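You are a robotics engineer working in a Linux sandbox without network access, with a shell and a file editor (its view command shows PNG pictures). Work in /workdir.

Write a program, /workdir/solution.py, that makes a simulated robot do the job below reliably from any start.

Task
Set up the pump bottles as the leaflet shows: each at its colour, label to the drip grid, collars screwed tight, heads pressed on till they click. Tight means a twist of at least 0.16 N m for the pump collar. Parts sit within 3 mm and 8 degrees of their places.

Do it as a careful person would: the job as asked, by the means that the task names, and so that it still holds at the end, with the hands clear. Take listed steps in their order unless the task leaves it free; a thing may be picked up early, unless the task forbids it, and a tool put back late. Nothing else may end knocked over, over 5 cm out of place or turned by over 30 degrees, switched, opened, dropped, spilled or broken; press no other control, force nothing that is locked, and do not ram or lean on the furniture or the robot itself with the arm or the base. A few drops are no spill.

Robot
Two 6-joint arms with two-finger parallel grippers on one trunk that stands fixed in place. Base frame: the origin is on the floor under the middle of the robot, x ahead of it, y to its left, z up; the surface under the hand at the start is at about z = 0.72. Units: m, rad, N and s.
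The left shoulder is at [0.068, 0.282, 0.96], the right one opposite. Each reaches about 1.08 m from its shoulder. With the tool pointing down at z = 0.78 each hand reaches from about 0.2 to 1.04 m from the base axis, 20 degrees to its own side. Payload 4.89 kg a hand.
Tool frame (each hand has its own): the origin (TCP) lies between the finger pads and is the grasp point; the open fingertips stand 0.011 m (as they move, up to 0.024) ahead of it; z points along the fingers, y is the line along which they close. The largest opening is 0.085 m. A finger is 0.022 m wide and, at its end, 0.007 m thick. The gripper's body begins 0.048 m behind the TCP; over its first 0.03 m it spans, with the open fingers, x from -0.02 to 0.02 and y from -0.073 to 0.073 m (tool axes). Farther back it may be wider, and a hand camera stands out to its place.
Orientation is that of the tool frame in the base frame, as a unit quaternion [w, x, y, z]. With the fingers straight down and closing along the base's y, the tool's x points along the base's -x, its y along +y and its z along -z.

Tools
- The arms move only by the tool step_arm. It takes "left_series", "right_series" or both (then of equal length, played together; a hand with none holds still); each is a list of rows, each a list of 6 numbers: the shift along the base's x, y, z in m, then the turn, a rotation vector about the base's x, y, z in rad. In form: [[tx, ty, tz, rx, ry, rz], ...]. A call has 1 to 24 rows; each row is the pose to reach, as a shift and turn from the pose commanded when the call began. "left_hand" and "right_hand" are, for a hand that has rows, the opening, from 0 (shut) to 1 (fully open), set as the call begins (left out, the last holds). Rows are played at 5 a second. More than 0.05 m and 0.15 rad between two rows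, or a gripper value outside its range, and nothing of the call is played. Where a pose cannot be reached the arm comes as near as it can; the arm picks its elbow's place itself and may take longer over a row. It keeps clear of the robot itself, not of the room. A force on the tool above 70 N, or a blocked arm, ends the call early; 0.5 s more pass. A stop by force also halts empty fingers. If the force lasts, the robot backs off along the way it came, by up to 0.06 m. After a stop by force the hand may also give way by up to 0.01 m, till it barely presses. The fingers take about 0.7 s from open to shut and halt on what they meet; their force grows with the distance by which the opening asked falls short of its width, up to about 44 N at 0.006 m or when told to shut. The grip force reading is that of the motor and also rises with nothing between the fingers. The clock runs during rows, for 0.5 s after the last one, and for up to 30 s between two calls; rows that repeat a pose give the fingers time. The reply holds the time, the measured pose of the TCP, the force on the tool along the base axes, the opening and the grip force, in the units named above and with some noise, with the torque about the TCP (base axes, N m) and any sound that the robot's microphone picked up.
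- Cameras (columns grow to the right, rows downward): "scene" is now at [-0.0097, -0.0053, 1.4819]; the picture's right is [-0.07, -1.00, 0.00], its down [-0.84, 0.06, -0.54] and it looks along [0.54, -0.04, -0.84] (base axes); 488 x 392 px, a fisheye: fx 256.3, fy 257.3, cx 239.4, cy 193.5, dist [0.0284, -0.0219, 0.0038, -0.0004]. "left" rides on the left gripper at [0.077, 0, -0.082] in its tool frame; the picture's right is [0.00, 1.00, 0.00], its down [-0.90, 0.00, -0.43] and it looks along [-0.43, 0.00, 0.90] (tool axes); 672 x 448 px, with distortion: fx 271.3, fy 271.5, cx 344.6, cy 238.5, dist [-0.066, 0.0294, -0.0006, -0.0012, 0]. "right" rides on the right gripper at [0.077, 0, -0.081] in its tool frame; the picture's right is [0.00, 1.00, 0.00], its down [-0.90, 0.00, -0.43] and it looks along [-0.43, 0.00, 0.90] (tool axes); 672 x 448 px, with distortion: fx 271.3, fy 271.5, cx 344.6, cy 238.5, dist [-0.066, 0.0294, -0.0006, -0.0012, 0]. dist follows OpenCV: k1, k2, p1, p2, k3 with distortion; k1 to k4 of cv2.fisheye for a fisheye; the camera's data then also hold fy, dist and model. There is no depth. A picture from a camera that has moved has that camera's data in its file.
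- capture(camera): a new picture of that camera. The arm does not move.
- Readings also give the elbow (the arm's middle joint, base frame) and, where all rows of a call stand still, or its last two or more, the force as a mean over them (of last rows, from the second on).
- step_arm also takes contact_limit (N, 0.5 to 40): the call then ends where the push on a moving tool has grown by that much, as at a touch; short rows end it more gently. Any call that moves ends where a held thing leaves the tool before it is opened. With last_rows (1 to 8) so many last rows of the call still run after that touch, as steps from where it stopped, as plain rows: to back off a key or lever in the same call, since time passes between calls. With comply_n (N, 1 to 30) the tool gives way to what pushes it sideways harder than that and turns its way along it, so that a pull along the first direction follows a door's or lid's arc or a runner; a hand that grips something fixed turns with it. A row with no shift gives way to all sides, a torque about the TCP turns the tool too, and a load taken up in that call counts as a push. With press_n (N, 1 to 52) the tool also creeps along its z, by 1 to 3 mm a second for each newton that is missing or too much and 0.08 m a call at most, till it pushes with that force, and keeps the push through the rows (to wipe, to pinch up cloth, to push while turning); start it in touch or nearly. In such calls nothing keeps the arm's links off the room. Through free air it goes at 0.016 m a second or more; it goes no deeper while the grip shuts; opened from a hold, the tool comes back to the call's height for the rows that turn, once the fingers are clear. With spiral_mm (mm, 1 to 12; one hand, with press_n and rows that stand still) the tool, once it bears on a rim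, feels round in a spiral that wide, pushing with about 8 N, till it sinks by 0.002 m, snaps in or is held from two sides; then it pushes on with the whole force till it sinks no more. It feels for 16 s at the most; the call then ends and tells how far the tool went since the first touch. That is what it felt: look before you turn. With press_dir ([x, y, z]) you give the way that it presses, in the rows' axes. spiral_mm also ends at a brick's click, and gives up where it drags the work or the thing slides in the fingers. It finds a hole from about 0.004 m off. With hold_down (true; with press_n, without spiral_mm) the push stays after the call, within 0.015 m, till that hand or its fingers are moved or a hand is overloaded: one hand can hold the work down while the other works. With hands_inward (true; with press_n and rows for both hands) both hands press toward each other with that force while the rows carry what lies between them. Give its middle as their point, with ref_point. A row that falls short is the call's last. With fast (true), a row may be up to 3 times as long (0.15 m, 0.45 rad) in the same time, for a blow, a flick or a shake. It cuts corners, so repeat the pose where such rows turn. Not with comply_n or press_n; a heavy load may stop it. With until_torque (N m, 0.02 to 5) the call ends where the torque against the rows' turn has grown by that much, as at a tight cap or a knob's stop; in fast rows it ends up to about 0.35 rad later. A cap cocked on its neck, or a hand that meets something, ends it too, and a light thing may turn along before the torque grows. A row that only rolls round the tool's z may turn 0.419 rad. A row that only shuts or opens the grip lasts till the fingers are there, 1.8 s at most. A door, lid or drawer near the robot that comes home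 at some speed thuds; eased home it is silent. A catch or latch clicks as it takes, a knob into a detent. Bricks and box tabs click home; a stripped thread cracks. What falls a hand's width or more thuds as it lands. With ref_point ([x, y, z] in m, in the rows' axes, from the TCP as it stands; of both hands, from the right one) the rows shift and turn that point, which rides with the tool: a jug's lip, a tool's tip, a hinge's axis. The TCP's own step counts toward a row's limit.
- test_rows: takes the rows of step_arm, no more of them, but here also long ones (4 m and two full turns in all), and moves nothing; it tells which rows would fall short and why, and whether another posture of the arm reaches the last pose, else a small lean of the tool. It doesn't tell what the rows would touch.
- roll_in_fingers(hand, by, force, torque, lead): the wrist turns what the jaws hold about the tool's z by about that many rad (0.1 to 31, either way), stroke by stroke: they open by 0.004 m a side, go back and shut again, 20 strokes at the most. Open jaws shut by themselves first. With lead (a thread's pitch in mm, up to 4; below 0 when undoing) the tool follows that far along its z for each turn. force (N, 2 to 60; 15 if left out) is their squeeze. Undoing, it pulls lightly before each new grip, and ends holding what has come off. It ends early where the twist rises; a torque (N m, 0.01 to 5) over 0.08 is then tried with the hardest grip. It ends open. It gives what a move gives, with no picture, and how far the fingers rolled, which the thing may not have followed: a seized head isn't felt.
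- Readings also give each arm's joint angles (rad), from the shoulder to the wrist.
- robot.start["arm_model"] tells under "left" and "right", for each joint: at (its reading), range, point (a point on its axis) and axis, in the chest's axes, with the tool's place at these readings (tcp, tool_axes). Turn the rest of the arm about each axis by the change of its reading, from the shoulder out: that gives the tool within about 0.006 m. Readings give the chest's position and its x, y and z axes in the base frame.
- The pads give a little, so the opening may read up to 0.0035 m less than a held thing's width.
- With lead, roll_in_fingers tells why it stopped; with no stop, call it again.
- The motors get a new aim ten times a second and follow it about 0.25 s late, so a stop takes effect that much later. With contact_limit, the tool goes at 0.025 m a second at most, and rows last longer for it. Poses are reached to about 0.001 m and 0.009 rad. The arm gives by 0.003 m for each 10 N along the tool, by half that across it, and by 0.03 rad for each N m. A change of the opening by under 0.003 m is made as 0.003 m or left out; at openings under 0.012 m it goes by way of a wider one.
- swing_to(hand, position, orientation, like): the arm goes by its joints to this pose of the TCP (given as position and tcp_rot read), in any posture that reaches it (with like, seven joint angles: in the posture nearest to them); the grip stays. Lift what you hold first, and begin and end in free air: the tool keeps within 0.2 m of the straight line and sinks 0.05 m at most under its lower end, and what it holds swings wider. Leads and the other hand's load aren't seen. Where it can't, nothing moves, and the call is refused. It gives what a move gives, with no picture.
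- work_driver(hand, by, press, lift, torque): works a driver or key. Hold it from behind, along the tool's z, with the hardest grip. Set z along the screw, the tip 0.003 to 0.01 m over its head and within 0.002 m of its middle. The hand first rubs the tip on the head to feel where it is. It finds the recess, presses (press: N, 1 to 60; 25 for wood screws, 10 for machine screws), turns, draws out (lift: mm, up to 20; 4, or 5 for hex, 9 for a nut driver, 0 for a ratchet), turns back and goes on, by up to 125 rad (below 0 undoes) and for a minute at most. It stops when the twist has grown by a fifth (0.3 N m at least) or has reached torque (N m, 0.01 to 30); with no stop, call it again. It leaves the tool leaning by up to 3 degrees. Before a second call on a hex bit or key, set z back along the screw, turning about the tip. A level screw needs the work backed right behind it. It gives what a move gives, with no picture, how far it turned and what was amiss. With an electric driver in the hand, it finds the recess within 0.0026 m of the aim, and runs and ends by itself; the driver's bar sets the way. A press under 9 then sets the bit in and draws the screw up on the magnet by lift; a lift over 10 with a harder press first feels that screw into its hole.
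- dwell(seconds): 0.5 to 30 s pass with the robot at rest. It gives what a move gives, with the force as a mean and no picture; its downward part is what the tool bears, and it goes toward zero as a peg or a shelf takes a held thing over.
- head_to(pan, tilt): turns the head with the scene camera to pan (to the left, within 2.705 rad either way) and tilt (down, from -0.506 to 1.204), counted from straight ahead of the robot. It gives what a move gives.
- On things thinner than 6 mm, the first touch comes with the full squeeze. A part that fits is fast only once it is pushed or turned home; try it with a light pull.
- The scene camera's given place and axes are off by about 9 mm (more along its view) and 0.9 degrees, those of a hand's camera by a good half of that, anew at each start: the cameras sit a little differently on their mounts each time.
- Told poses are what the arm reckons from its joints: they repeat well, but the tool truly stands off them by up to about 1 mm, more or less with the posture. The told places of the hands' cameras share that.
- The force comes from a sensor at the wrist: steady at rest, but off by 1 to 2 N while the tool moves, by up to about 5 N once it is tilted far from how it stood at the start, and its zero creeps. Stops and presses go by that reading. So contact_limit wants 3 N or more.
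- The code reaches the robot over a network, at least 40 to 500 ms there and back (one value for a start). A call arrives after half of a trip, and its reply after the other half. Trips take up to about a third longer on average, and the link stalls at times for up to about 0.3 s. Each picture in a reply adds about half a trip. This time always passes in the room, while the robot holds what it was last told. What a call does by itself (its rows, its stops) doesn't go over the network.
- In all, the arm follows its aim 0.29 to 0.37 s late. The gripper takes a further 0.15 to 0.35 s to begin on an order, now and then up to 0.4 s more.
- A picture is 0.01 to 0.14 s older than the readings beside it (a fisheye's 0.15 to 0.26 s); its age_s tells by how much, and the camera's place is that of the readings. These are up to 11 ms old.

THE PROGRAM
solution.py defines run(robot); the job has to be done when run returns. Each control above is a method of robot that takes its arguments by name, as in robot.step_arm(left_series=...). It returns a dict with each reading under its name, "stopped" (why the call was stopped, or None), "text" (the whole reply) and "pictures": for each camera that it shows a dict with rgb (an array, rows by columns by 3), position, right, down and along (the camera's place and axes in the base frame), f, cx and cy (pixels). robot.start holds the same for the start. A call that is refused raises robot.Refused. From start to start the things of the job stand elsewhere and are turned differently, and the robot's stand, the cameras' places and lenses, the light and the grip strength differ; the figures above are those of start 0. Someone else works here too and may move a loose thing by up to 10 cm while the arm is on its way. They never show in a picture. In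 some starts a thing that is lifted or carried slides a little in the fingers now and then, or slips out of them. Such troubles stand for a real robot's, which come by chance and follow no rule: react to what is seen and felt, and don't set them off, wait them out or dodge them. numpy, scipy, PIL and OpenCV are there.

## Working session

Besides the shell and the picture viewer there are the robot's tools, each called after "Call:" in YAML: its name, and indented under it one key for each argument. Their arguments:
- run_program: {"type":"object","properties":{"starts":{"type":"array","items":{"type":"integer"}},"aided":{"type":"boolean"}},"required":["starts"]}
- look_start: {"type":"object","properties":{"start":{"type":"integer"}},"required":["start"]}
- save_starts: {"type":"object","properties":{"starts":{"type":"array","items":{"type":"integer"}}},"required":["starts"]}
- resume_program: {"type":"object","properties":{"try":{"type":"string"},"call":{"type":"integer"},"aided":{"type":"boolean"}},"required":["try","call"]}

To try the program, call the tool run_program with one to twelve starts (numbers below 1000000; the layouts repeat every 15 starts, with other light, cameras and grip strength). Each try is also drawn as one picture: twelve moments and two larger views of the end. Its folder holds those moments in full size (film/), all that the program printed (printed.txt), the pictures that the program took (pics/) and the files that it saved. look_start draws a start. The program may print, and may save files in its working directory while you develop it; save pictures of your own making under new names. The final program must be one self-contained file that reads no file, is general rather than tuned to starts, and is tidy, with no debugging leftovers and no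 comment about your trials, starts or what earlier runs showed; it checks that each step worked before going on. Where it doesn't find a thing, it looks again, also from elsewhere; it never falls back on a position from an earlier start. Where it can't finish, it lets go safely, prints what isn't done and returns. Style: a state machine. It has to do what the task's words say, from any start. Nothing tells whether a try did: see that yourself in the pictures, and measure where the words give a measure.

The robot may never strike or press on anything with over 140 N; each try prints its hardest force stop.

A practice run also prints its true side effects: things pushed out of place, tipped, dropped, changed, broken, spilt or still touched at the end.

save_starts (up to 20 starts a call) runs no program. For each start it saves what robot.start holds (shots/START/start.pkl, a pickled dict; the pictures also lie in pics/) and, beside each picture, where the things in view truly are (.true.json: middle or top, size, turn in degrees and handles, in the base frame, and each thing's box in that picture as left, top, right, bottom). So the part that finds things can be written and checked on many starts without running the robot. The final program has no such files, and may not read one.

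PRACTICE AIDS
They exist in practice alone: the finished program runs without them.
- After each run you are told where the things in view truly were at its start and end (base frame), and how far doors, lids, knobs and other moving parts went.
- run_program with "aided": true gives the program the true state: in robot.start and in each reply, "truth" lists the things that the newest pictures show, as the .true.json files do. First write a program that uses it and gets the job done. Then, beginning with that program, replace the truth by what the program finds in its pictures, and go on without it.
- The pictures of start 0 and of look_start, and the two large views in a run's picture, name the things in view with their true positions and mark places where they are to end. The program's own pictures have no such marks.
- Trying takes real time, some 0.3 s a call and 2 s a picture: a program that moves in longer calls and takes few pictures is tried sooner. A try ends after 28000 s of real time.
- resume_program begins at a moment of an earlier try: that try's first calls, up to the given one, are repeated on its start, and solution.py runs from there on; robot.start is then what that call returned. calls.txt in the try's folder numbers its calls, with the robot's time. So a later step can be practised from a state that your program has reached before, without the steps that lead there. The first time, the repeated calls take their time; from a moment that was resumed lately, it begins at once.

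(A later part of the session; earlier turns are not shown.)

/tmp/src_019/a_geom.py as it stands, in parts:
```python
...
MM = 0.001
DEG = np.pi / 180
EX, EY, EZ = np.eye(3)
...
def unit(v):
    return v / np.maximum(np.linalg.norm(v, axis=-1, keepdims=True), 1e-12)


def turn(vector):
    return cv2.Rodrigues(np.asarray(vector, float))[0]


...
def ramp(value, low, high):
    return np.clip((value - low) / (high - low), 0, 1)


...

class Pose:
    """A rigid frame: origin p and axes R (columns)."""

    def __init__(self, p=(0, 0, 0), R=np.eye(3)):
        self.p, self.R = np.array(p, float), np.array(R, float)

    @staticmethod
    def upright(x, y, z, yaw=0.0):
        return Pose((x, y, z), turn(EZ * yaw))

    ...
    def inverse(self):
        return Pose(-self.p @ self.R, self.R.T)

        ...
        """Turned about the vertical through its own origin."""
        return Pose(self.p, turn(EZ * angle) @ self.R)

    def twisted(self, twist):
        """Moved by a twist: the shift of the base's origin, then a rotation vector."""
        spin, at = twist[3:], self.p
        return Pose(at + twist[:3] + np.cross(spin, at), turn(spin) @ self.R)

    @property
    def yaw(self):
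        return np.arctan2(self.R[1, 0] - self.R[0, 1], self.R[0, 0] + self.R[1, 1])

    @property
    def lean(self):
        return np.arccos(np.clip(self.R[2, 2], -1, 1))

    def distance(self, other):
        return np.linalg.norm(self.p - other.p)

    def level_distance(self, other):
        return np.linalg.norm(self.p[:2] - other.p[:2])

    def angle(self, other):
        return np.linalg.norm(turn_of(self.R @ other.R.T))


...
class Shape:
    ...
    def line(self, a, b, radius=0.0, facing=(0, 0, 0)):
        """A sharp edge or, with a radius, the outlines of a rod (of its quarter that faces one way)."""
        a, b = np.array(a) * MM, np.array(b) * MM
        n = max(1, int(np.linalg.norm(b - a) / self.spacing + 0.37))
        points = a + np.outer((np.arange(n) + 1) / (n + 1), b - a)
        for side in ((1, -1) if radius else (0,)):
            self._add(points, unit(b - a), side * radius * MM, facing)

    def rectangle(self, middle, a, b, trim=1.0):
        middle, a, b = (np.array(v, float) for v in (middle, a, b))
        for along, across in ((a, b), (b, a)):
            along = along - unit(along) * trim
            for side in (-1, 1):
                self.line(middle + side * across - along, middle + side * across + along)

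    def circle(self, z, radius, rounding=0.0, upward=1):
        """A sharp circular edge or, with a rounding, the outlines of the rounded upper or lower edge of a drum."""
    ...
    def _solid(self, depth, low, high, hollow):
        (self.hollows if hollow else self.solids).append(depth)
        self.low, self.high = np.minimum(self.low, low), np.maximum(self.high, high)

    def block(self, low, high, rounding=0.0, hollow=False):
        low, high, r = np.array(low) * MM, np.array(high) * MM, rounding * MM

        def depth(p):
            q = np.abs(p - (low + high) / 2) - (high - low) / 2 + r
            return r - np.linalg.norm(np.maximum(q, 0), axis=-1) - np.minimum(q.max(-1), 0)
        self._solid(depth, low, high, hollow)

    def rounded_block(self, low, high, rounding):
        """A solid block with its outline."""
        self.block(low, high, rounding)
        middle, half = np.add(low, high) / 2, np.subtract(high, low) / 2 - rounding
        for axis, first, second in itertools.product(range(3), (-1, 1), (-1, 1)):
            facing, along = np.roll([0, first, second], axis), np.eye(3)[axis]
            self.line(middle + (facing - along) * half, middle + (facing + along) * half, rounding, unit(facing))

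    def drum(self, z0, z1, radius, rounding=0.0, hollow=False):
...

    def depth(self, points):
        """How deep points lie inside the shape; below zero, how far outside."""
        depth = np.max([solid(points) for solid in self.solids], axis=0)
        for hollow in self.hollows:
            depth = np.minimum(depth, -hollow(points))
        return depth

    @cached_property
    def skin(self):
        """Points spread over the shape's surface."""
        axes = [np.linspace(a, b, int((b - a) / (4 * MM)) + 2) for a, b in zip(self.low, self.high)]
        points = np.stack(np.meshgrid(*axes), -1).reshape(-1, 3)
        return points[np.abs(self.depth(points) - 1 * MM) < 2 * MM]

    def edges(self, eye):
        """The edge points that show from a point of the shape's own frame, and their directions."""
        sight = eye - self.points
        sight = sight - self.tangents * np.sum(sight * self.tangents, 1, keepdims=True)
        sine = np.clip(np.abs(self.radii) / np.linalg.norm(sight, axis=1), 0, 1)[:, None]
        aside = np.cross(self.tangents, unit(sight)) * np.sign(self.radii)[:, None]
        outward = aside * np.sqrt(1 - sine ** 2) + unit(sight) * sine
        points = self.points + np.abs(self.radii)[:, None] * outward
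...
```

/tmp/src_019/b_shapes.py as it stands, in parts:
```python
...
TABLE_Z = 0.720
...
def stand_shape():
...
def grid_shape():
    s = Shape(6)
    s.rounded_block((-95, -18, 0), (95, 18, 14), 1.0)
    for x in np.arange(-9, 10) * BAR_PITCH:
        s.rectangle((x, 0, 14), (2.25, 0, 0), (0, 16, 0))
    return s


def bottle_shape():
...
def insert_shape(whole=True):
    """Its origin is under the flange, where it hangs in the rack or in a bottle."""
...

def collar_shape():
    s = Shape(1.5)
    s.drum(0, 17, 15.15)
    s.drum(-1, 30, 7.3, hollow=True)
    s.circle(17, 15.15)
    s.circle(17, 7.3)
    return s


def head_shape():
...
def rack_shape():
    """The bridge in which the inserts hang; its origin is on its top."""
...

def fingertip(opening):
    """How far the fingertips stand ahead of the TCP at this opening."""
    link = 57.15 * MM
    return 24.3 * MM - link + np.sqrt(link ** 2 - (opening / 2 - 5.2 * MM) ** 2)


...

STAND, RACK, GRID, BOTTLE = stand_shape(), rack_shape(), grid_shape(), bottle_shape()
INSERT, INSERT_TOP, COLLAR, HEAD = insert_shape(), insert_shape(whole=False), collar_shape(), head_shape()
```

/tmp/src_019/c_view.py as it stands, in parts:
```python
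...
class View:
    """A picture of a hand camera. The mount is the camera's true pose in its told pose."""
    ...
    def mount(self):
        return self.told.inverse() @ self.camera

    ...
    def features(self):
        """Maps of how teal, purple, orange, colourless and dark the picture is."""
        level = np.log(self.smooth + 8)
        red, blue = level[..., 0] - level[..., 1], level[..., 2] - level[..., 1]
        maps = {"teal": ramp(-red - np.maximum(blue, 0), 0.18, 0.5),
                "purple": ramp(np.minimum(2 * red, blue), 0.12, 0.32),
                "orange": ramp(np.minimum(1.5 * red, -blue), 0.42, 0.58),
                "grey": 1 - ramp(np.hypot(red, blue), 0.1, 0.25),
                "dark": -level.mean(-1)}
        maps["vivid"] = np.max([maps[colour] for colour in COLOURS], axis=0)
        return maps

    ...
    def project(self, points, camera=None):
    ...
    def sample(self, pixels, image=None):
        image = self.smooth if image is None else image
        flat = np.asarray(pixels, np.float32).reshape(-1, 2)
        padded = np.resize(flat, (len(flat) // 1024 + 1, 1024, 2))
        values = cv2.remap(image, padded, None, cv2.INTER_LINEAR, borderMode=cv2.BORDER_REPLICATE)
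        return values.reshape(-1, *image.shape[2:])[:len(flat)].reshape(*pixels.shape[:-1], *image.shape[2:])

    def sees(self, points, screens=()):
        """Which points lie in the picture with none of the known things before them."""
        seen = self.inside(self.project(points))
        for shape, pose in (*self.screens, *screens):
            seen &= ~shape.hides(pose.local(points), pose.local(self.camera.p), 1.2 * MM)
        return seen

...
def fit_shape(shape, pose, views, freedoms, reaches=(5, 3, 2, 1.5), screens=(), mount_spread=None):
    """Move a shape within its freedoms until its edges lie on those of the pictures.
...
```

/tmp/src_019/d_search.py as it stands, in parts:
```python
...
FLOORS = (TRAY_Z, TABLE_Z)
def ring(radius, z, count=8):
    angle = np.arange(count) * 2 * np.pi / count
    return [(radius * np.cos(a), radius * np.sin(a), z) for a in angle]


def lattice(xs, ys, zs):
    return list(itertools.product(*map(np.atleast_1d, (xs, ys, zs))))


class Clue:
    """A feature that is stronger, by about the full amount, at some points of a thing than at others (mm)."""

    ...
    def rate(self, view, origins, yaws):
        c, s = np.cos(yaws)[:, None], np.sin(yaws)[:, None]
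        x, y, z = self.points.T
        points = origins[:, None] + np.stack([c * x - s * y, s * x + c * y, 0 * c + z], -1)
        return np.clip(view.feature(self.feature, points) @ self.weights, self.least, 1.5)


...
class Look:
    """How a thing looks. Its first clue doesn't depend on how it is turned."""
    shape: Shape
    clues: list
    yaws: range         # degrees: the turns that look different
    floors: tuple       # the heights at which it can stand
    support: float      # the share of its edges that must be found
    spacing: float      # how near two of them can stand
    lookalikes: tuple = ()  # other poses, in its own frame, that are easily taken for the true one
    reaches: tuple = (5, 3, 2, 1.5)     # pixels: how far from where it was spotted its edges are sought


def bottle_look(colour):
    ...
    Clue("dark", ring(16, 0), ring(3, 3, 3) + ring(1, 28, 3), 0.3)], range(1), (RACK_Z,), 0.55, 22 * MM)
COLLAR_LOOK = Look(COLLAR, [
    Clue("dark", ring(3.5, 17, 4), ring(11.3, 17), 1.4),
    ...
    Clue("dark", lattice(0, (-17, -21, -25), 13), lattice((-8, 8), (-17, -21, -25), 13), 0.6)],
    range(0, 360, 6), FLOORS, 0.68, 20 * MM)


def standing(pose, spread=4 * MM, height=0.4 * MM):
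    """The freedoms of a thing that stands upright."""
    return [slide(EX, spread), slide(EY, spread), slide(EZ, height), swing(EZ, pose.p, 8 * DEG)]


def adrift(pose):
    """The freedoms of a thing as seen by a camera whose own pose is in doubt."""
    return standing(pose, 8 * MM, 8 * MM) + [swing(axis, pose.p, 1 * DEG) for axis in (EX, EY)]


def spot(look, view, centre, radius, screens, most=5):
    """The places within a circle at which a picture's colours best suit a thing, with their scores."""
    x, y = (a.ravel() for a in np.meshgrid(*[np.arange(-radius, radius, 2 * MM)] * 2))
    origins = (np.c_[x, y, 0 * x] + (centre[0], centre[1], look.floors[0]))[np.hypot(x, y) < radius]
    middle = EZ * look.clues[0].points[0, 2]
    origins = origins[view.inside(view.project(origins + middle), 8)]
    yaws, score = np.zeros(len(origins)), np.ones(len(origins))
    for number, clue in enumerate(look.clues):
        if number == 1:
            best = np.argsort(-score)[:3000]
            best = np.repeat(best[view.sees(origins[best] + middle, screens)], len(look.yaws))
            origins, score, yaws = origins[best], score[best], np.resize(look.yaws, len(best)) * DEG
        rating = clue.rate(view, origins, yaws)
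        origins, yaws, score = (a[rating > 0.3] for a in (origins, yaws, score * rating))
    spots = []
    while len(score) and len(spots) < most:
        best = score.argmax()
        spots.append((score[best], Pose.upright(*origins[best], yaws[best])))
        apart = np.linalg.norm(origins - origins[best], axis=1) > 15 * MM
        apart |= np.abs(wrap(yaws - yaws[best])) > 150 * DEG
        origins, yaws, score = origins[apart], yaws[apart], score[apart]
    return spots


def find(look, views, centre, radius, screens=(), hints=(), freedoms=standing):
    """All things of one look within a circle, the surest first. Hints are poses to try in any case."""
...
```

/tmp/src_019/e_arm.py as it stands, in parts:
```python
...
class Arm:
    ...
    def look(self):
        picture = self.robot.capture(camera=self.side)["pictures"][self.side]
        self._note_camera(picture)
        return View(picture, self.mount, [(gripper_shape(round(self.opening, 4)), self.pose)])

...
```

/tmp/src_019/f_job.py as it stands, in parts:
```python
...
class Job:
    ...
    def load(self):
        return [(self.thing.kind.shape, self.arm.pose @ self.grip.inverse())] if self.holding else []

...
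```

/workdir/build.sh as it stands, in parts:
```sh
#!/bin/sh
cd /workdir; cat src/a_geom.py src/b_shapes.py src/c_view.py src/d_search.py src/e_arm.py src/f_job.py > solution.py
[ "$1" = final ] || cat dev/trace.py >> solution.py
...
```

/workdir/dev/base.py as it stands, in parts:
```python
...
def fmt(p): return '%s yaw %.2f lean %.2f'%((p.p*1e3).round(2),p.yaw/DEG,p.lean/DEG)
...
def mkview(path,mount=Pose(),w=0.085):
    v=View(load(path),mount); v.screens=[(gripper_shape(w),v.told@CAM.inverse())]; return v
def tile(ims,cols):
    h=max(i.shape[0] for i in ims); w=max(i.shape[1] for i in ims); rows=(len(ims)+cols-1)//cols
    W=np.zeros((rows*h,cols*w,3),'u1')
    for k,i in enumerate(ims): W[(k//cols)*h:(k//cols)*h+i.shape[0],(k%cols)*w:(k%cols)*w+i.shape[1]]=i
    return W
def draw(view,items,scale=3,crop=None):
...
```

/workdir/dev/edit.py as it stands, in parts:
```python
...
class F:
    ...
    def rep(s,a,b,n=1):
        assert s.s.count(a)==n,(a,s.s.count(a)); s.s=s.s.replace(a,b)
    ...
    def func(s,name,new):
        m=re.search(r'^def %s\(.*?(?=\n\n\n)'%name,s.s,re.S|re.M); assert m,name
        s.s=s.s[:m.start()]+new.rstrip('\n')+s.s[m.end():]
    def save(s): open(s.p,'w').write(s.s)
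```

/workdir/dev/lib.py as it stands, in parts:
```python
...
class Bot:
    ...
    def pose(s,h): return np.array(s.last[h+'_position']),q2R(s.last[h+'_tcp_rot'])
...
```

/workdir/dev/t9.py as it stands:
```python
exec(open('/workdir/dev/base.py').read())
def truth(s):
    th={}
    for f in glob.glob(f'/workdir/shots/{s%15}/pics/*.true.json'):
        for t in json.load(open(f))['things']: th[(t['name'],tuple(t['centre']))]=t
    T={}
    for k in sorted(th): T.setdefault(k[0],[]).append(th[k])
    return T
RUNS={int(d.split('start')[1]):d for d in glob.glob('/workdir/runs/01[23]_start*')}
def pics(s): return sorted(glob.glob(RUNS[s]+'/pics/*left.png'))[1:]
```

View /tmp/m.png

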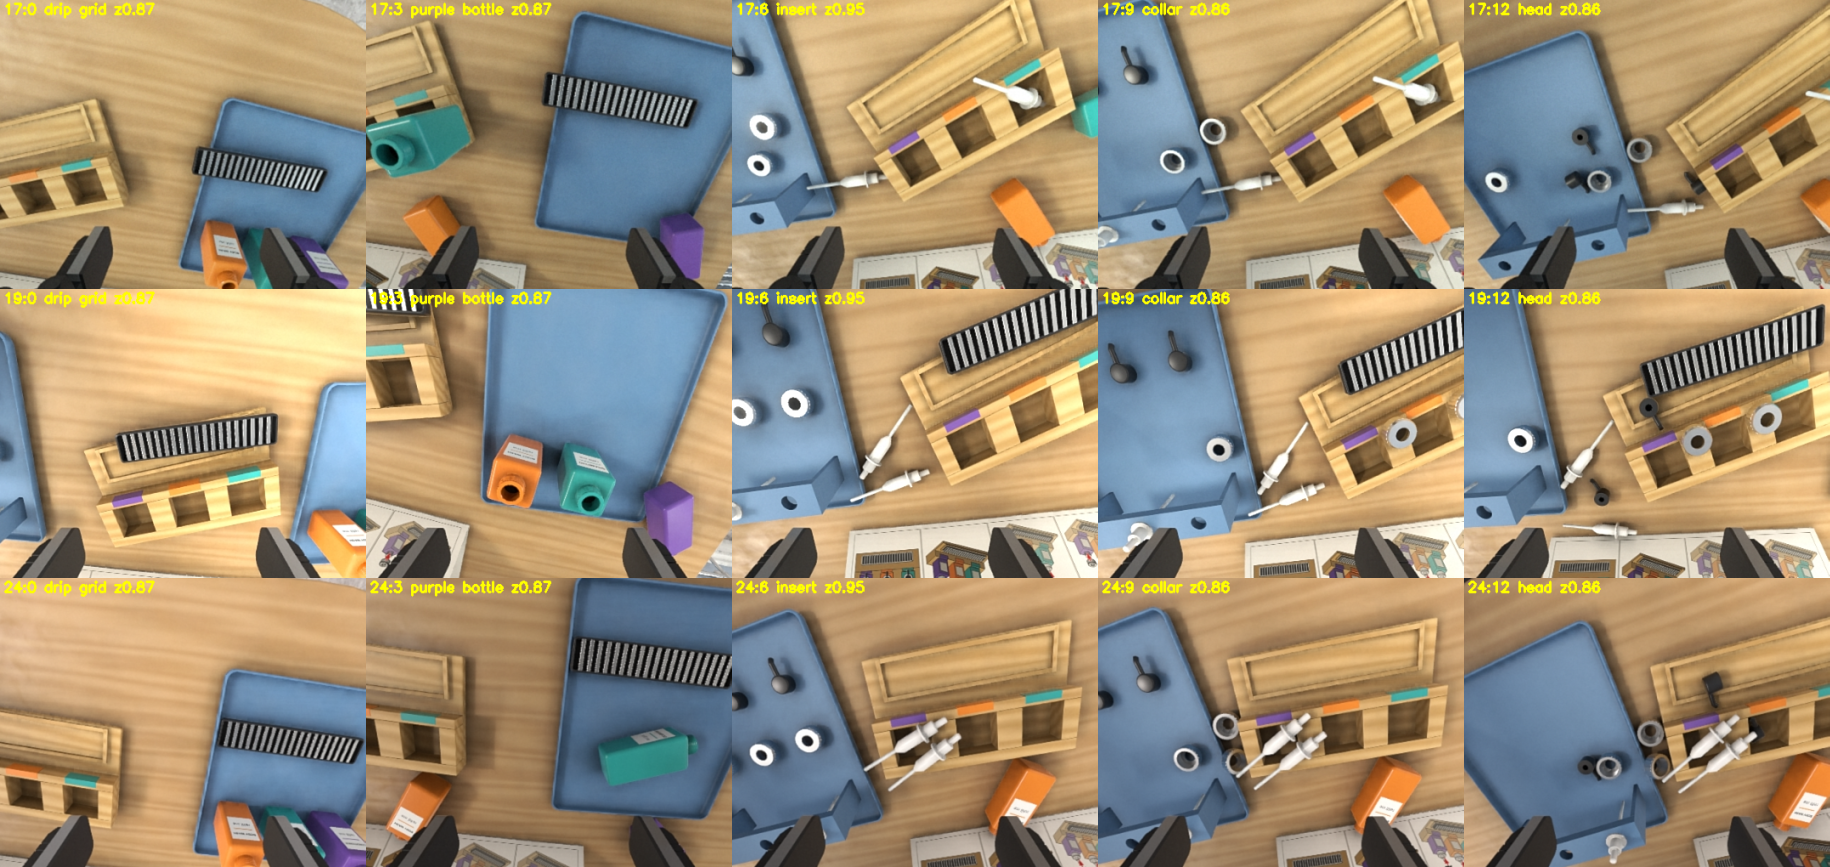

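```bash
cd /workdir && python3 - <<'E'
import pickle,json,glob,numpy as np
seen={}
for s in (15,17,19,24):
    D=pickle.load(open(f'runs/020_start{s}/drops.pkl','rb'))
    last={}
    for d in D:
        for p,t in d['pics']:
            for o in t:
                if o['name'] in('pump parts tray','empty bottle tray','pump bottle leaflet'): last[o['name']]=o
    print(s,[(k,v['centre'],v['size'],v['yaw'],v['tilt']) for k,v in last.items()])
    print('   ',[(o['name'][-6:],o['tilt'],o['foot_top_z'][0]) for o in D[-1]['pics'][0][1] if 'pump' in o['name']])
E
ls shots | head -30; ls /tmp/mo*.pkl; cat dev/t12.py; python3 - <<'E'
import pickle
st=pickle.load(open('/workdir/shots/0/start.pkl','rb'))
for j in st['arm_model']['left']['joints'] if 'joints' in st['arm_model']['left'] else st['arm_model']['left'].items(): print(j)
E
```

```text
15 [('empty bottle tray', [0.983, 0.338, 0.728], [0.24, 0.28, 0.016], -129.0, 0), ('pump bottle leaflet', [0.92, -0.138, 0.853], [0.42, 0.193, 0.265], -135.0, 0), ('pump parts tray', [0.498, -0.116, 0.766], [0.24, 0.28, 0.093], -134.0, 0)]
    [('insert', 83, 0.706), ('insert', 115, 0.72), ('insert', 97, 0.711), ('collar', 90, 0.719), ('p head', 90, 0.712), ('collar', 90, 0.727), ('p head', 90, 0.729), ('collar', 180, 0.724), ('p head', 90, 0.716), ('s tray', 0, 0.72), ('eaflet', 0, 0.72)]
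17 [('empty bottle tray', [0.997, 0.32, 0.728], [0.24, 0.28, 0.016], -139.0, 0), ('pump bottle leaflet', [0.964, -0.143, 0.853], [0.42, 0.193, 0.265], -138.0, 0), ('pump parts tray', [0.499, -0.121, 0.766], [0.24, 0.28, 0.093], -137.0, 0)]
    []
19 [('pump bottle leaflet', [0.868, -0.035, 0.853], [0.42, 0.193, 0.265], -139.0, 0), ('pump parts tray', [0.46, -0.016, 0.766], [0.24, 0.28, 0.093], -137.0, 0), ('empty bottle tray', [0.907, 0.404, 0.728], [0.24, 0.28, 0.016], -130.0, 0)]
    [('insert', 83, 0.706), ('insert', 0, 0.729), ('insert', 83, 0.708), ('collar', 0, 0.76), ('p head', 173, 0.732), ('collar', 0, 0.76), ('p head', 180, 0.724), ('collar', 0, 0.724), ('p head', 180, 0.72), ('eaflet', 0, 0.72), ('s tray', 0, 0.72)]
24 [('empty bottle tray', [0.992, 0.276, 0.728], [0.24, 0.28, 0.016], -138.0, 0), ('pump bottle leaflet', [0.994, -0.132, 0.853], [0.42, 0.193, 0.265], -140.0, 0), ('pump parts tray', [0.532, -0.158, 0.766], [0.24, 0.28, 0.093], -135.0, 0)]
    [('insert', 0, 0.729), ('insert', 80, 0.743), ('insert', 87, 0.747), ('collar', 180, 0.72), ('p head', 86, 0.728), ('collar', 139, 0.716), ('p head', 90, 0.726), ('collar', 180, 0.724), ('p head', 180, 0.724), ('s tray', 0, 0.72), ('eaflet', 0, 0.72)]
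0
1
10
11
12
13
14
2
3
4
5
6
7
8
9
/tmp/mo0.pkl
/tmp/mo1.pkl
/tmp/mo10.pkl
/tmp/mo11.pkl
/tmp/mo12.pkl
/tmp/mo14.pkl
/tmp/mo2.pkl
/tmp/mo3.pkl
/tmp/mo4.pkl
/tmp/mo5.pkl
/tmp/mo6.pkl
/tmp/mo7.pkl
/tmp/mo8.pkl
/tmp/mo9.pkl
exec(open('/workdir/dev/t9.py').read())
MO=pickle.load(open('dev/mounts.pkl','rb'))
K={'bamboo bottle stand':STAND_LOOK,'drip grid':GRID_LOOK,'pump insert':INSERT_LOOK,'pump collar':COLLAR_LOOK,'pump head':HEAD_LOOK,**{c+' bottle':bottle_look(c) for c in COLOURS}}
only=[a for a in sys.argv[1:] if not a.isdigit()]
for s in [int(a) for a in sys.argv[1:] if a.isdigit()]:
    T=truth(s); V=[mkview(p,Pose(*MO[s][:2])) for p in pics(s)[:6]]; out=[]; t0=time.time()
    for name,k in K.items():
        if only and not any(o in name for o in only): continue
        tr=[Pose.upright(*t['centre'][:2],k.floors[0],t['yaw']*DEG) for t in T.get(name,[])]
        if k is HEAD_LOOK: tr=[Pose(p.at((0,.0095,0)),p.R) for p in tr]
        F=find(k,V,(0.7,0.1),0.6); o=[]
        for f in F:
            d=[f.pose.distance(q) for q in tr]+[9]; i=np.argmin(d)
            dy=wrap(f.pose.yaw-tr[i].yaw,np.pi if k is GRID_LOOK else 2*np.pi)/DEG if i<len(tr) and len(k.yaws)>1 else 0
            o.append('%.2f'%f.support+('' if d[i]<0.003 and abs(dy)<4 else '!(%.0fmm %.0f n%d)'%(d[i]*1e3,dy,f.count)))
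        out.append(name.split()[-1 if 'pump' in name else 0][:4]+' '+','.join(o)+('' if len(F)==(3 if 'pump' in name else 1) else ' #%d'%len(F)))
    print(s,'%.0fs'%(time.time()-t0),' | '.join(out),flush=True)
('at', [-0.05655, 0.19094, 0.00017, 1.78896, 1.98008, 1.57045, -0.05637])
('range', [[-2.96706, 2.96706], [-1.65806, 1.95477], [0.0, 0.0], [0.03491, 2.86234], [-1.15192, 4.76475], [-2.96706, 2.96706], [-3.05433, 3.05433]])
('point', [[0.06, 0.42, 0.0], [0.0678, 0.2822, 0.0], [0.0678, 0.2822, 0.0], [0.1409, 0.4176, 0.4173], [0.5, 0.4379, 0.2613], [0.5072, 0.3111, 0.2613], [0.607, 0.3168, 0.1613]])
('axis', [[0.0, 0.0, -1.0], [-0.0566, 0.9984, 0.0], [0.0, 0.0, 0.0], [-0.0566, 0.9984, 0.0], [0.0566, -0.9984, 0.0], [0.9984, 0.0566, 0.0001], [-0.0001, 0.0003, 1.0]])
('slides', [False, False, False, False, False, False, False])
('tcp', [0.607, 0.3167, 0.0193])
('tool_axes', [[-1.0, -0.0002, -0.0001], [-0.0002, 1.0, -0.0003], [0.0001, -0.0003, -1.0]])
```

```bash
cd /workdir && python3 - <<'E'
exec(open('/workdir/dev/base.py').read())
import glob
fs=sorted(glob.glob('/workdir/runs/020_start24/pics/*left.png'))[1:7]
cv2.imwrite('/tmp/m.png',tile([cv2.resize(load(f)['rgb'],None,fx=.8,fy=.8,interpolation=cv2.INTER_AREA) for f in fs],3)[...,::-1])
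E
```

```text
(no output)
```

View /tmp/m.png

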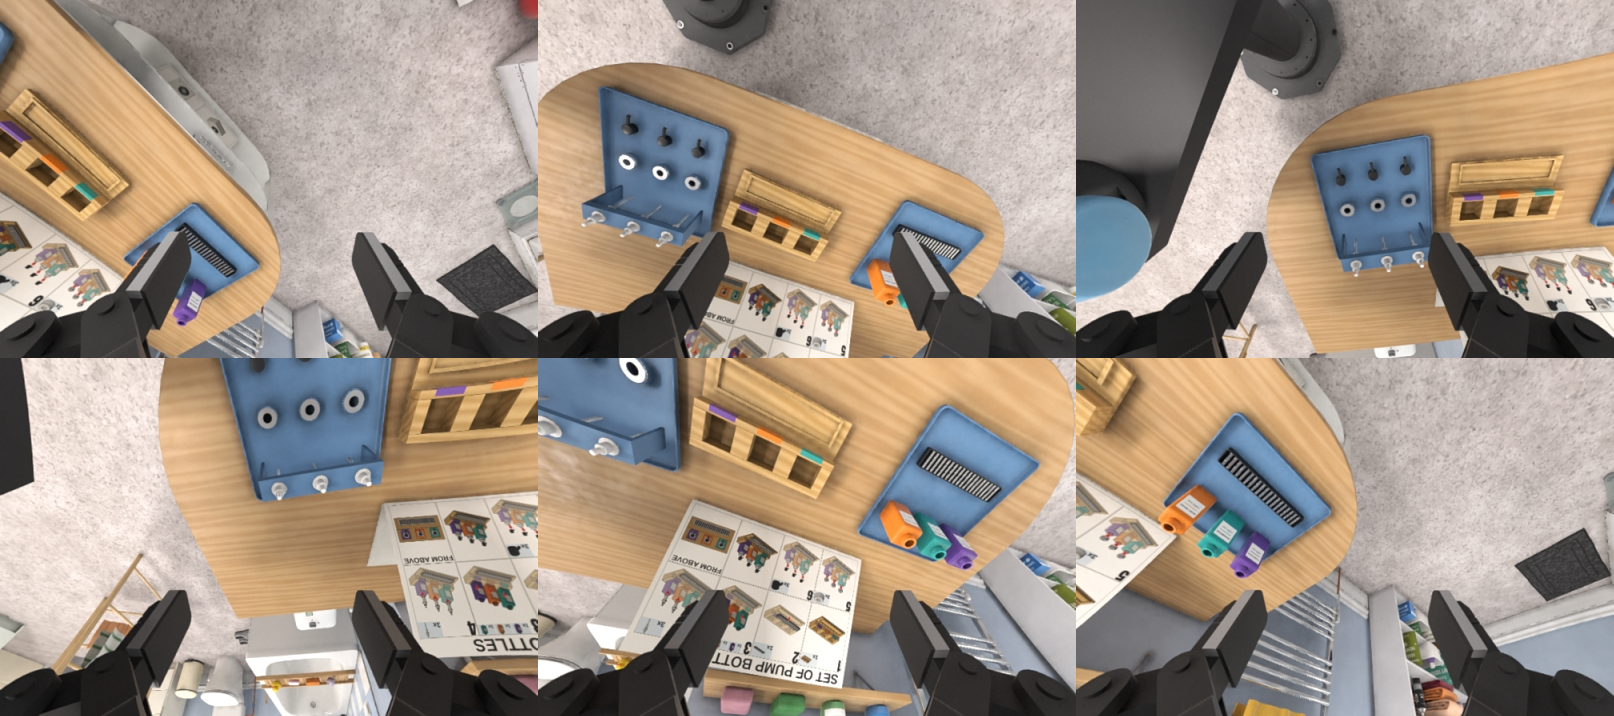

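```bash
cd /workdir && cat > dev/d2.py <<'E'
exec(open('/workdir/dev/base.py').read())
def drops(s): return pickle.load(open(f'/workdir/runs/020_start{s}/drops.pkl','rb'))
def tr(D,name):
    return [o for d in D for p,t in d['pics'] for o in t if o['name']==name]
def at(o): return Pose.upright(*o['centre'][:2],TABLE_Z,o['yaw']*DEG)
def survey(s):
    D=drops(s); M=Pose(*D[0]['mount'])
    fs=sorted(glob.glob(f'/workdir/runs/020_start{s}/pics/*left.png'))[1:11]
    return D,[mkview(f,M) for f in fs]
E
cat > dev/d3.py <<'E'
exec(open('/workdir/dev/d2.py').read())
D,V=survey(24)
def tray(w=3,r=10):
    s=Shape(8); s.block((-120,-140,0),(120,140,16)); s.block((-120+w,-140+w,4),(120-w,140-w,40),hollow=True)
    s.rectangle((0,0,16),(120,0,0),(0,140,0),r); s.rectangle((0,0,0),(120,0,0),(0,140,0),r); s.rectangle((0,0,16),(120-w,0,0),(0,140-w,0),r); return s
def leaf(top):
    s=Shape(8); s.block((-210,-96.5,0),(210,96.5,1.5))
    s.rectangle((0,0,1.5),(210,0,0),(0,96.5,0))
    s.rectangle((0,(top-96.5)/2,265/2),(210,0,0),(0,(top+96.5)/2,265/2)); return s
L=at(tr(D,'pump bottle leaflet')[0]); T1=at(tr(D,'empty bottle tray')[0]); T2=at(tr(D,'pump parts tray')[0])
for top in (30,45,60,75,90,96):
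    f=fit_shape(leaf(top),L,V,standing(L)); print(top,f.count,f.support,fmt(L.inverse()@f.pose))
T=tray()
for P in (T1,T2):
    f=fit_shape(T,P,V,standing(P)); print(f.count,f.support,fmt(P.inverse()@f.pose))
ims=[draw(v,[(T,T1),(T,T2),(leaf(60),L)],1) for v in (V[3],V[4],V[6],V[7])]
cv2.imwrite('/tmp/m.png',tile(ims,2)[...,::-1])
for s in (15,17,19,24):
    D,V=survey(s); T1=at(tr(D,'empty bottle tray')[0]); v=V[5]; p=v.sample(v.project(T1.at(np.array([[0,-.1,.004],[.08,-.1,.004],[0,.02,.004]]))))
    l=np.log(p+8); print(s,(l[:,0]-l[:,1]).round(2),(l[:,2]-l[:,1]).round(2))
E
python3 dev/d3.py
```

```text
30 1571 0.5372374283895608 [-0.11  2.79  0.65] yaw 0.24 lean 0.00
45 1570 0.5401273885350318 [-0.04  2.48  1.01] yaw 0.26 lean 0.00
60 1570 0.49554140127388535 [-0.14  2.68  0.76] yaw 0.22 lean 0.00
75 1573 0.4837889383343929 [-0.19  2.99  0.46] yaw 0.23 lean 0.00
90 1575 0.5085714285714286 [-0.22  2.95  0.52] yaw 0.23 lean 0.00
96 1575 0.513015873015873 [-0.22  2.98  0.5 ] yaw 0.23 lean 0.00
1396 0.5522922636103151 [ 0.15  0.   -0.13] yaw -0.07 lean 0.00
1376 0.4752906976744186 [-0.31  0.18  0.06] yaw -0.01 lean 0.00
15 [-0.26 -0.28 -0.3 ] [0.24 0.25 0.27]
17 [-0.31 -0.32 -0.32] [0.19 0.2  0.23]
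19 [-0.25 -0.26 -0.29] [0.16 0.18 0.19]
24 [-0.26 -0.28 -0.28] [0.21 0.21 0.23]
```

View /tmp/m.png

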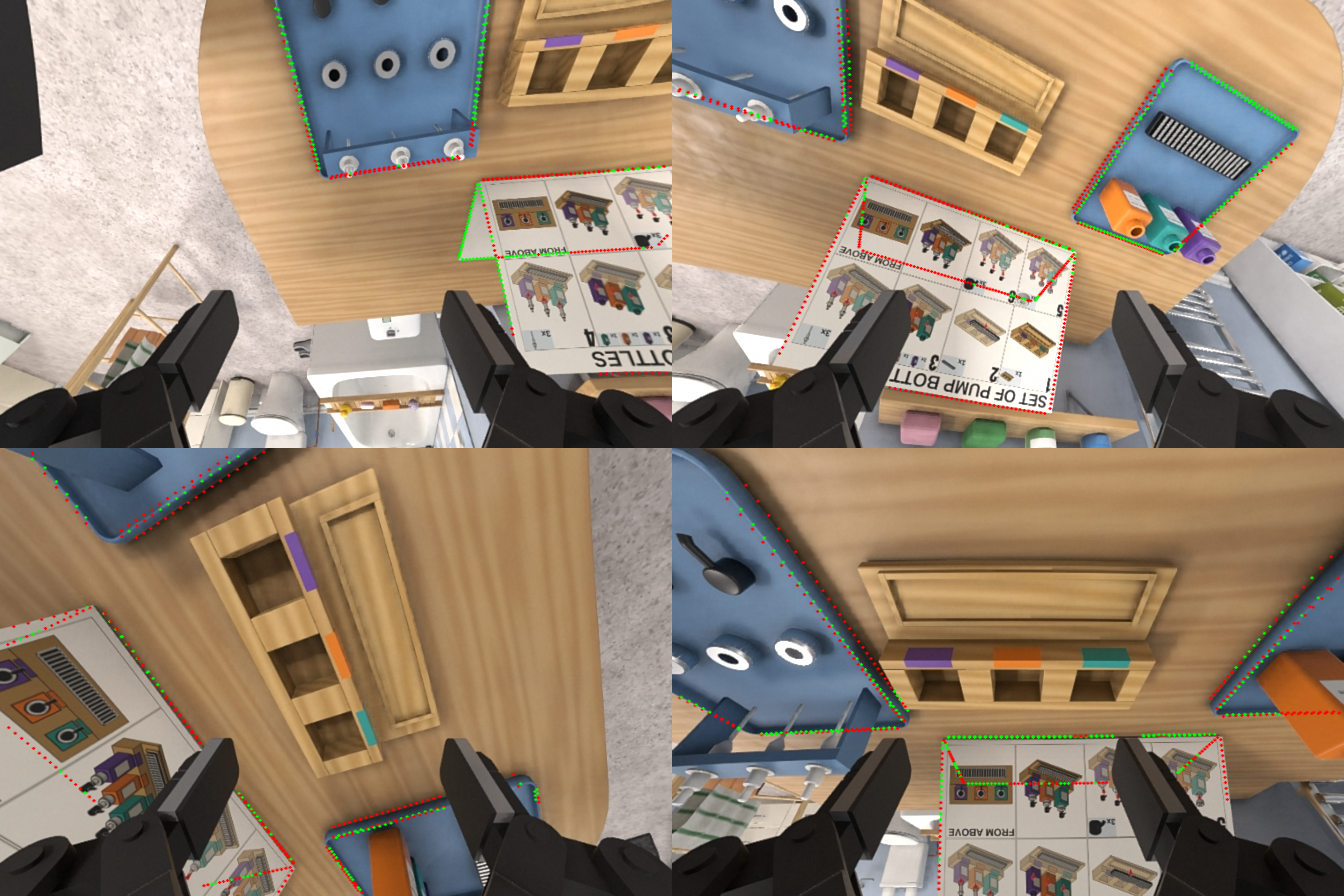

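```bash
cd /workdir && cat > dev/e30.py <<'E'
exec(open('/workdir/dev/edit.py').read())
a=F('a_geom.py')
a.rep('''    def depth(self, points):
        """How deep points lie''','''    def wedge(self, low, high):
        """The half of a block that lies under the slope from its lower front edge to its upper back edge."""
        low, high = np.array(low) * MM, np.array(high) * MM
        self.block(low / MM, high / MM)
        self.hollows.append(lambda p: (p - low) @ unit(np.cross(EX, high - low)))

    def depth(self, points):
        """How deep points lie''')
a.rep('''        (self.hollows if hollow else self.solids).append(depth)
        self.low, self.high = np.minimum(self.low, low), np.maximum(self.high, high)
''','''        (self.hollows if hollow else self.solids).append(depth)
        if not hollow:
            self.low, self.high = np.minimum(self.low, low), np.maximum(self.high, high)
''')
a.rep('''    @cached_property
    def skin(self):
        """Points spread over the shape's surface."""
        axes = [np.linspace(a, b, int((b - a) / (4 * MM)) + 2) for a, b in zip(self.low, self.high)]
        points = np.stack(np.meshgrid(*axes), -1).reshape(-1, 3)
        return points[np.abs(self.depth(points) - 1 * MM) < 2 * MM]
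''','''    @property
    def middle(self):
        return (self.low + self.high) / 2

    @cached_property
    def skin(self):
        """Points spread over the shape's surface."""
        step = max(4 * MM, self.spacing)
        points = lattice(*(np.linspace(a, b, int((b - a) / step) + 2) for a, b in zip(self.low, self.high)))
        return points[np.abs(self.depth(points) - step / 4) < step / 2]
''')
a.rep('''class Pose:
    """A rigid''','''def lattice(xs, ys, zs):
    return np.stack(np.meshgrid(xs, ys, zs), -1).reshape(-1, 3).astype(float)


class Pose:
    """A rigid''')
a.rep('''    def twisted(self, twist):''','''    def turned(self, vector, pivot=(0, 0, 0)):
        """Turned by a rotation vector about a pivot, both in its own frame."""
        return self @ Pose(pivot - turn(vector) @ pivot, turn(vector))

    def twisted(self, twist):''')
a.save()
b=F('b_shapes.py')
b.func('collar_shape','''def collar_shape(whole=True):
    """Its side mirrors what is around it, so an upright one is best placed by its top alone."""
    s = Shape(1.5)
    s.drum(0, 17, 15.15)
    s.drum(-1, 30, 7.3, hollow=True)
    s.circle(17, 15.15)
    s.circle(17, 7.3)
    if whole:
        s.drum(-1, 15, 12.4, hollow=True)
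        s.circle(0, 15.15)
        s.circle(0, 12.4)
        s.line((0, 0, 0), (0, 0, 17), 15.15)
    return s
''')
b.rep('''def fingertip(opening):''','''def tray_shape():
    """Its rim."""
    s = Shape(4)
    s.rounded_block((-120, -140, 0), (120, 140, 16), 1)
    s.block((-117, -137, -5), (117, 137, 40), hollow=True)
    return s


def leaflet_shape():
    """A card that leans back; its origin is under its foot."""
    s = Shape(10)
    s.wedge((-210, 0, 0), (210, 153, 265))
    s.rectangle((0, 77, 133.5), (210, 0, 0), (0, 76.5, 132.5))
    return s


def fingertip(opening):''')
b.rep('''STAND, RACK, GRID, BOTTLE = stand_shape(), rack_shape(), grid_shape(), bottle_shape()
INSERT, INSERT_TOP, COLLAR, HEAD = insert_shape(), insert_shape(whole=False), collar_shape(), head_shape()''',
'''STAND, RACK, TRAY, LEAFLET = stand_shape(), rack_shape(), tray_shape(), leaflet_shape()
GRID, BOTTLE, HEAD = grid_shape(), bottle_shape(), head_shape()
INSERT, INSERT_TOP = insert_shape(), insert_shape(whole=False)
COLLAR, COLLAR_TOP = collar_shape(), collar_shape(whole=False)''')
b.save()
c=F('c_view.py')
c.rep('''how teal, purple, orange, colourless and dark''','''how teal, purple, orange, blue, colourless and dark''')
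c.rep('''                "grey": 1 -''','''                "blue": ramp(np.minimum(-red, 1.3 * blue), 0.08, 0.18),
                "grey": 1 -''')
c.save()
d=F('d_search.py')
d.rep('''def lattice(xs, ys, zs):
    return list(itertools.product(*map(np.atleast_1d, (xs, ys, zs))))
''','''def dots(xs, ys, zs):
    return list(lattice(xs, ys, zs))
''')
d.s=d.s.replace('lattice(','dots(').replace('list(dots(xs','list(lattice(xs').replace('np.array(dots((-100, 0, 100)','np.array(dots((-100, 0, 100)')
d.rep('Look(COLLAR, [','Look(COLLAR_TOP, [')
d.rep('''    reaches: tuple = (5, 3, 2, 1.5)     # pixels: how far from where it was spotted its edges are sought
''','''    reaches: tuple = (5, 3, 2, 1.5)     # pixels: how far from where it was spotted its edges are sought
    grain: float = 2 * MM   # between the places at which it is sought
''')
d.rep('''    range(0, 360, 6), FLOORS, 0.68, 20 * MM)
''','''    range(0, 360, 6), FLOORS, 0.68, 20 * MM)
TRAY_LOOK = Look(TRAY, [
    Clue("blue", ring(105, 4, 12), ring(200, 0, 12), 0.8),
    *[Clue("blue", dots(side * 110, (-120, -40, 40, 120), 8), dots(side * 130, (-120, -40, 40, 120), 8), 0.8)
      for side in (-1, 1)],
    Clue("blue", dots((-100, 0, 100), (-130, 130), 8), dots((-100, 0, 100), (-150, 150), 8), 0.8)],
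    range(0, 180, 3), (TABLE_Z,), 0.4, 200 * MM, reaches=(8, 5, 3, 2, 1.5), grain=6 * MM)
LEAFLET_LOOK = Look(LEAFLET, [
    Clue("grey", ring(25, 0, 12), [], 1),
    Clue("grey", dots(range(-200, 201, 50), 5, 9), dots(range(-200, 201, 50), -12, 0), 0.9),
    *[Clue("grey", dots(side * 203, 8, 14) + dots(side * 203, 23, 40), dots(side * 222, (5, 20), 0), 0.9)
      for side in (-1, 1)]],
    range(0, 360, 3), (TABLE_Z,), 0.4, 400 * MM, reaches=(8, 5, 3, 2, 1.5), grain=8 * MM)
''')
d.rep('''    x, y = (a.ravel() for a in np.meshgrid(*[np.arange(-radius, radius, 2 * MM)] * 2))
    origins = (np.c_[x, y, 0 * x] + (centre[0], centre[1], look.floors[0]))[np.hypot(x, y) < radius]
''','''    origins = places(centre, radius, look.grain, look.floors[0])
''')
d.rep('''def spot(look,''','''def places(centre, radius, grain, heights):
    offsets = np.arange(-radius, radius, grain)
    points = lattice(offsets, offsets, heights)
    return points[np.hypot(points[:, 0], points[:, 1]) < radius] + (centre[0], centre[1], 0)


def spot(look,''')
d.save()
E
python3 dev/e30.py && grep -n "\.high\|\.low\b" src/*.py | grep -v a_geom && cat > dev/d4.py <<'E'
exec(open('/workdir/dev/base.py').read())
for s in [1,3,4,6,8,9,10,11,12,14]:
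    fs=sorted(glob.glob(f'/workdir/runs/019_start{s}/pics/*left.png'))[1:7]
    V=[mkview(f,mount(s)) for f in fs]; t=time.time()
    a=find(TRAY_LOOK,V,(0.7,0.1),0.6); t1=time.time(); b=find(LEAFLET_LOOK,V,(0.7,0.1),0.6)
    print(s,'%.1f %.1f'%(t1-t,time.time()-t1),' | '.join('%s %.0f s%.2f'%((f.pose.p[:2]*1e3).round(),f.pose.yaw/DEG,f.support) for f in a),'||',' | '.join('%s %.0f s%.2f'%((f.pose.at((0,.0965,0))[:2]*1e3).round(),f.pose.yaw/DEG,f.support) for f in b),flush=True)
E
python3 dev/d4.py
```

```text
src/f_job.py:207:        top = max(pose.p[2] + shape.high[2] for shape, pose in self.obstacles())
src/f_job.py:343:        middle = np.r_[place.p[:2], kind.look.floors[0] + kind.shape.high[2]]
src/f_job.py:387:        free = arm.move(backed(take, kind.shape.high[2] + (10 - kind.tips[0]) * MM), stride=8 * MM, contact_limit=5)
src/f_job.py:468:        down = pose.p[2] + pose.lean * kind.shape.high[0] < seat.p[2] + 3.5 * MM
src/f_job.py:543:        arm, reach = self.arm, HEAD.high[2] + fingertip(0)
1 4.7 5.6 [925. 292.] 46 s0.52 | [ 499. -123.] 45 s0.48 || [ 955. -133.] -128 s0.61
3 4.7 5.3 [564. -53.] 48 s0.56 | [1028.  394.] 46 s0.49 || [1042.  -14.] -127 s0.76
4 4.0 5.0 [909. 404.] 50 s0.58 | [458. -17.] 43 s0.62 || 
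6 4.2 5.6 [938. 312.] 42 s0.54 | [ 483. -112.] 48 s0.50 || [ 969. -131.] -132 s0.59
8 3.8 5.4 [951. 306.] 51 s0.64 | [ 495. -121.] 43 s0.52 || [949. -90.] -131 s0.56
9 4.5 5.5 [ 536. -160.] 45 s0.57 | [994. 275.] 43 s0.48 || [ 995. -133.] -140 s0.61
10 3.9 5.6 [463. -18.] 44 s0.64 | [908. 410.] 44 s0.52 || [ 977. -452.] -135 s0.41
11 4.2 5.4 [ 564. -125.] 50 s0.60 | [1015.  319.] 56 s0.56 || [1000. -129.] -135 s0.58
12 4.5 5.7 [ 535. -161.] 45 s0.55 | [961. 258.] 43 s0.45 || [1002. -142.] -140 s0.67
14 4.4 5.0 [952. 370.] 41 s0.53 | [462. -88.] 45 s0.46 || [ 897. -115.] -132 s0.57
```

```bash
cd /workdir && cat > dev/d5.py <<'E'
exec(open('/workdir/dev/d2.py').read())
D,V=survey(24); M=Pose(*D[0]['mount'])
T1=at(tr(D,'empty bottle tray')[0]); L=at(tr(D,'pump bottle leaflet')[0])@Pose((0,-.0965,0))
W=[View(p,M) for p,t in D[0]['pics']]
ims=[draw(W[0],[(TRAY,T1)],2,(340,90,640,330)),draw(W[1],[(TRAY,T1)],2,(220,60,520,300)),draw(V[4],[(LEAFLET,L)],2,(100,160,420,420))]
for s in (4,):
    fs=sorted(glob.glob(f'/workdir/runs/019_start{s}/pics/*left.png'))[1:7]
    V=[mkview(f,mount(s)) for f in fs]; L=Pose.upright(.868,-.035,.72,-139*DEG)@Pose((0,-.0965,0))
    for v in V: print([c.rate(v,L.p[None],np.array([L.yaw])).round(2) for c in LEAFLET_LOOK.clues],v.sees(L.p[None]),[round(f.support,2) for f in [fit_shape(LEAFLET,L,[v],standing(L))]])
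    ims.append(draw(V[4],[(LEAFLET,L)],1))
cv2.imwrite('/tmp/m.png',tile(ims,2)[...,::-1])
E
python3 dev/d5.py
```

```text
[array([0.36]), array([0.79]), array([0.99]), array([-0.])] [ True] [np.float64(1.0)]
[array([0.35]), array([0.9]), array([0.76]), array([0.98])] [ True] [np.float64(0.89)]
[array([0.35]), array([0.91]), array([-0.06]), array([1.01])] [ True] [np.float64(0.89)]
[array([0.37]), array([0.64]), array([0.]), array([1.02])] [ True] [np.float64(0.71)]
[array([0.36]), array([0.91]), array([0.6]), array([0.97])] [ True] [np.float64(0.68)]
[array([0.14]), array([0.39]), array([1.09]), array([0.])] [False] [np.float64(1.0)]
```

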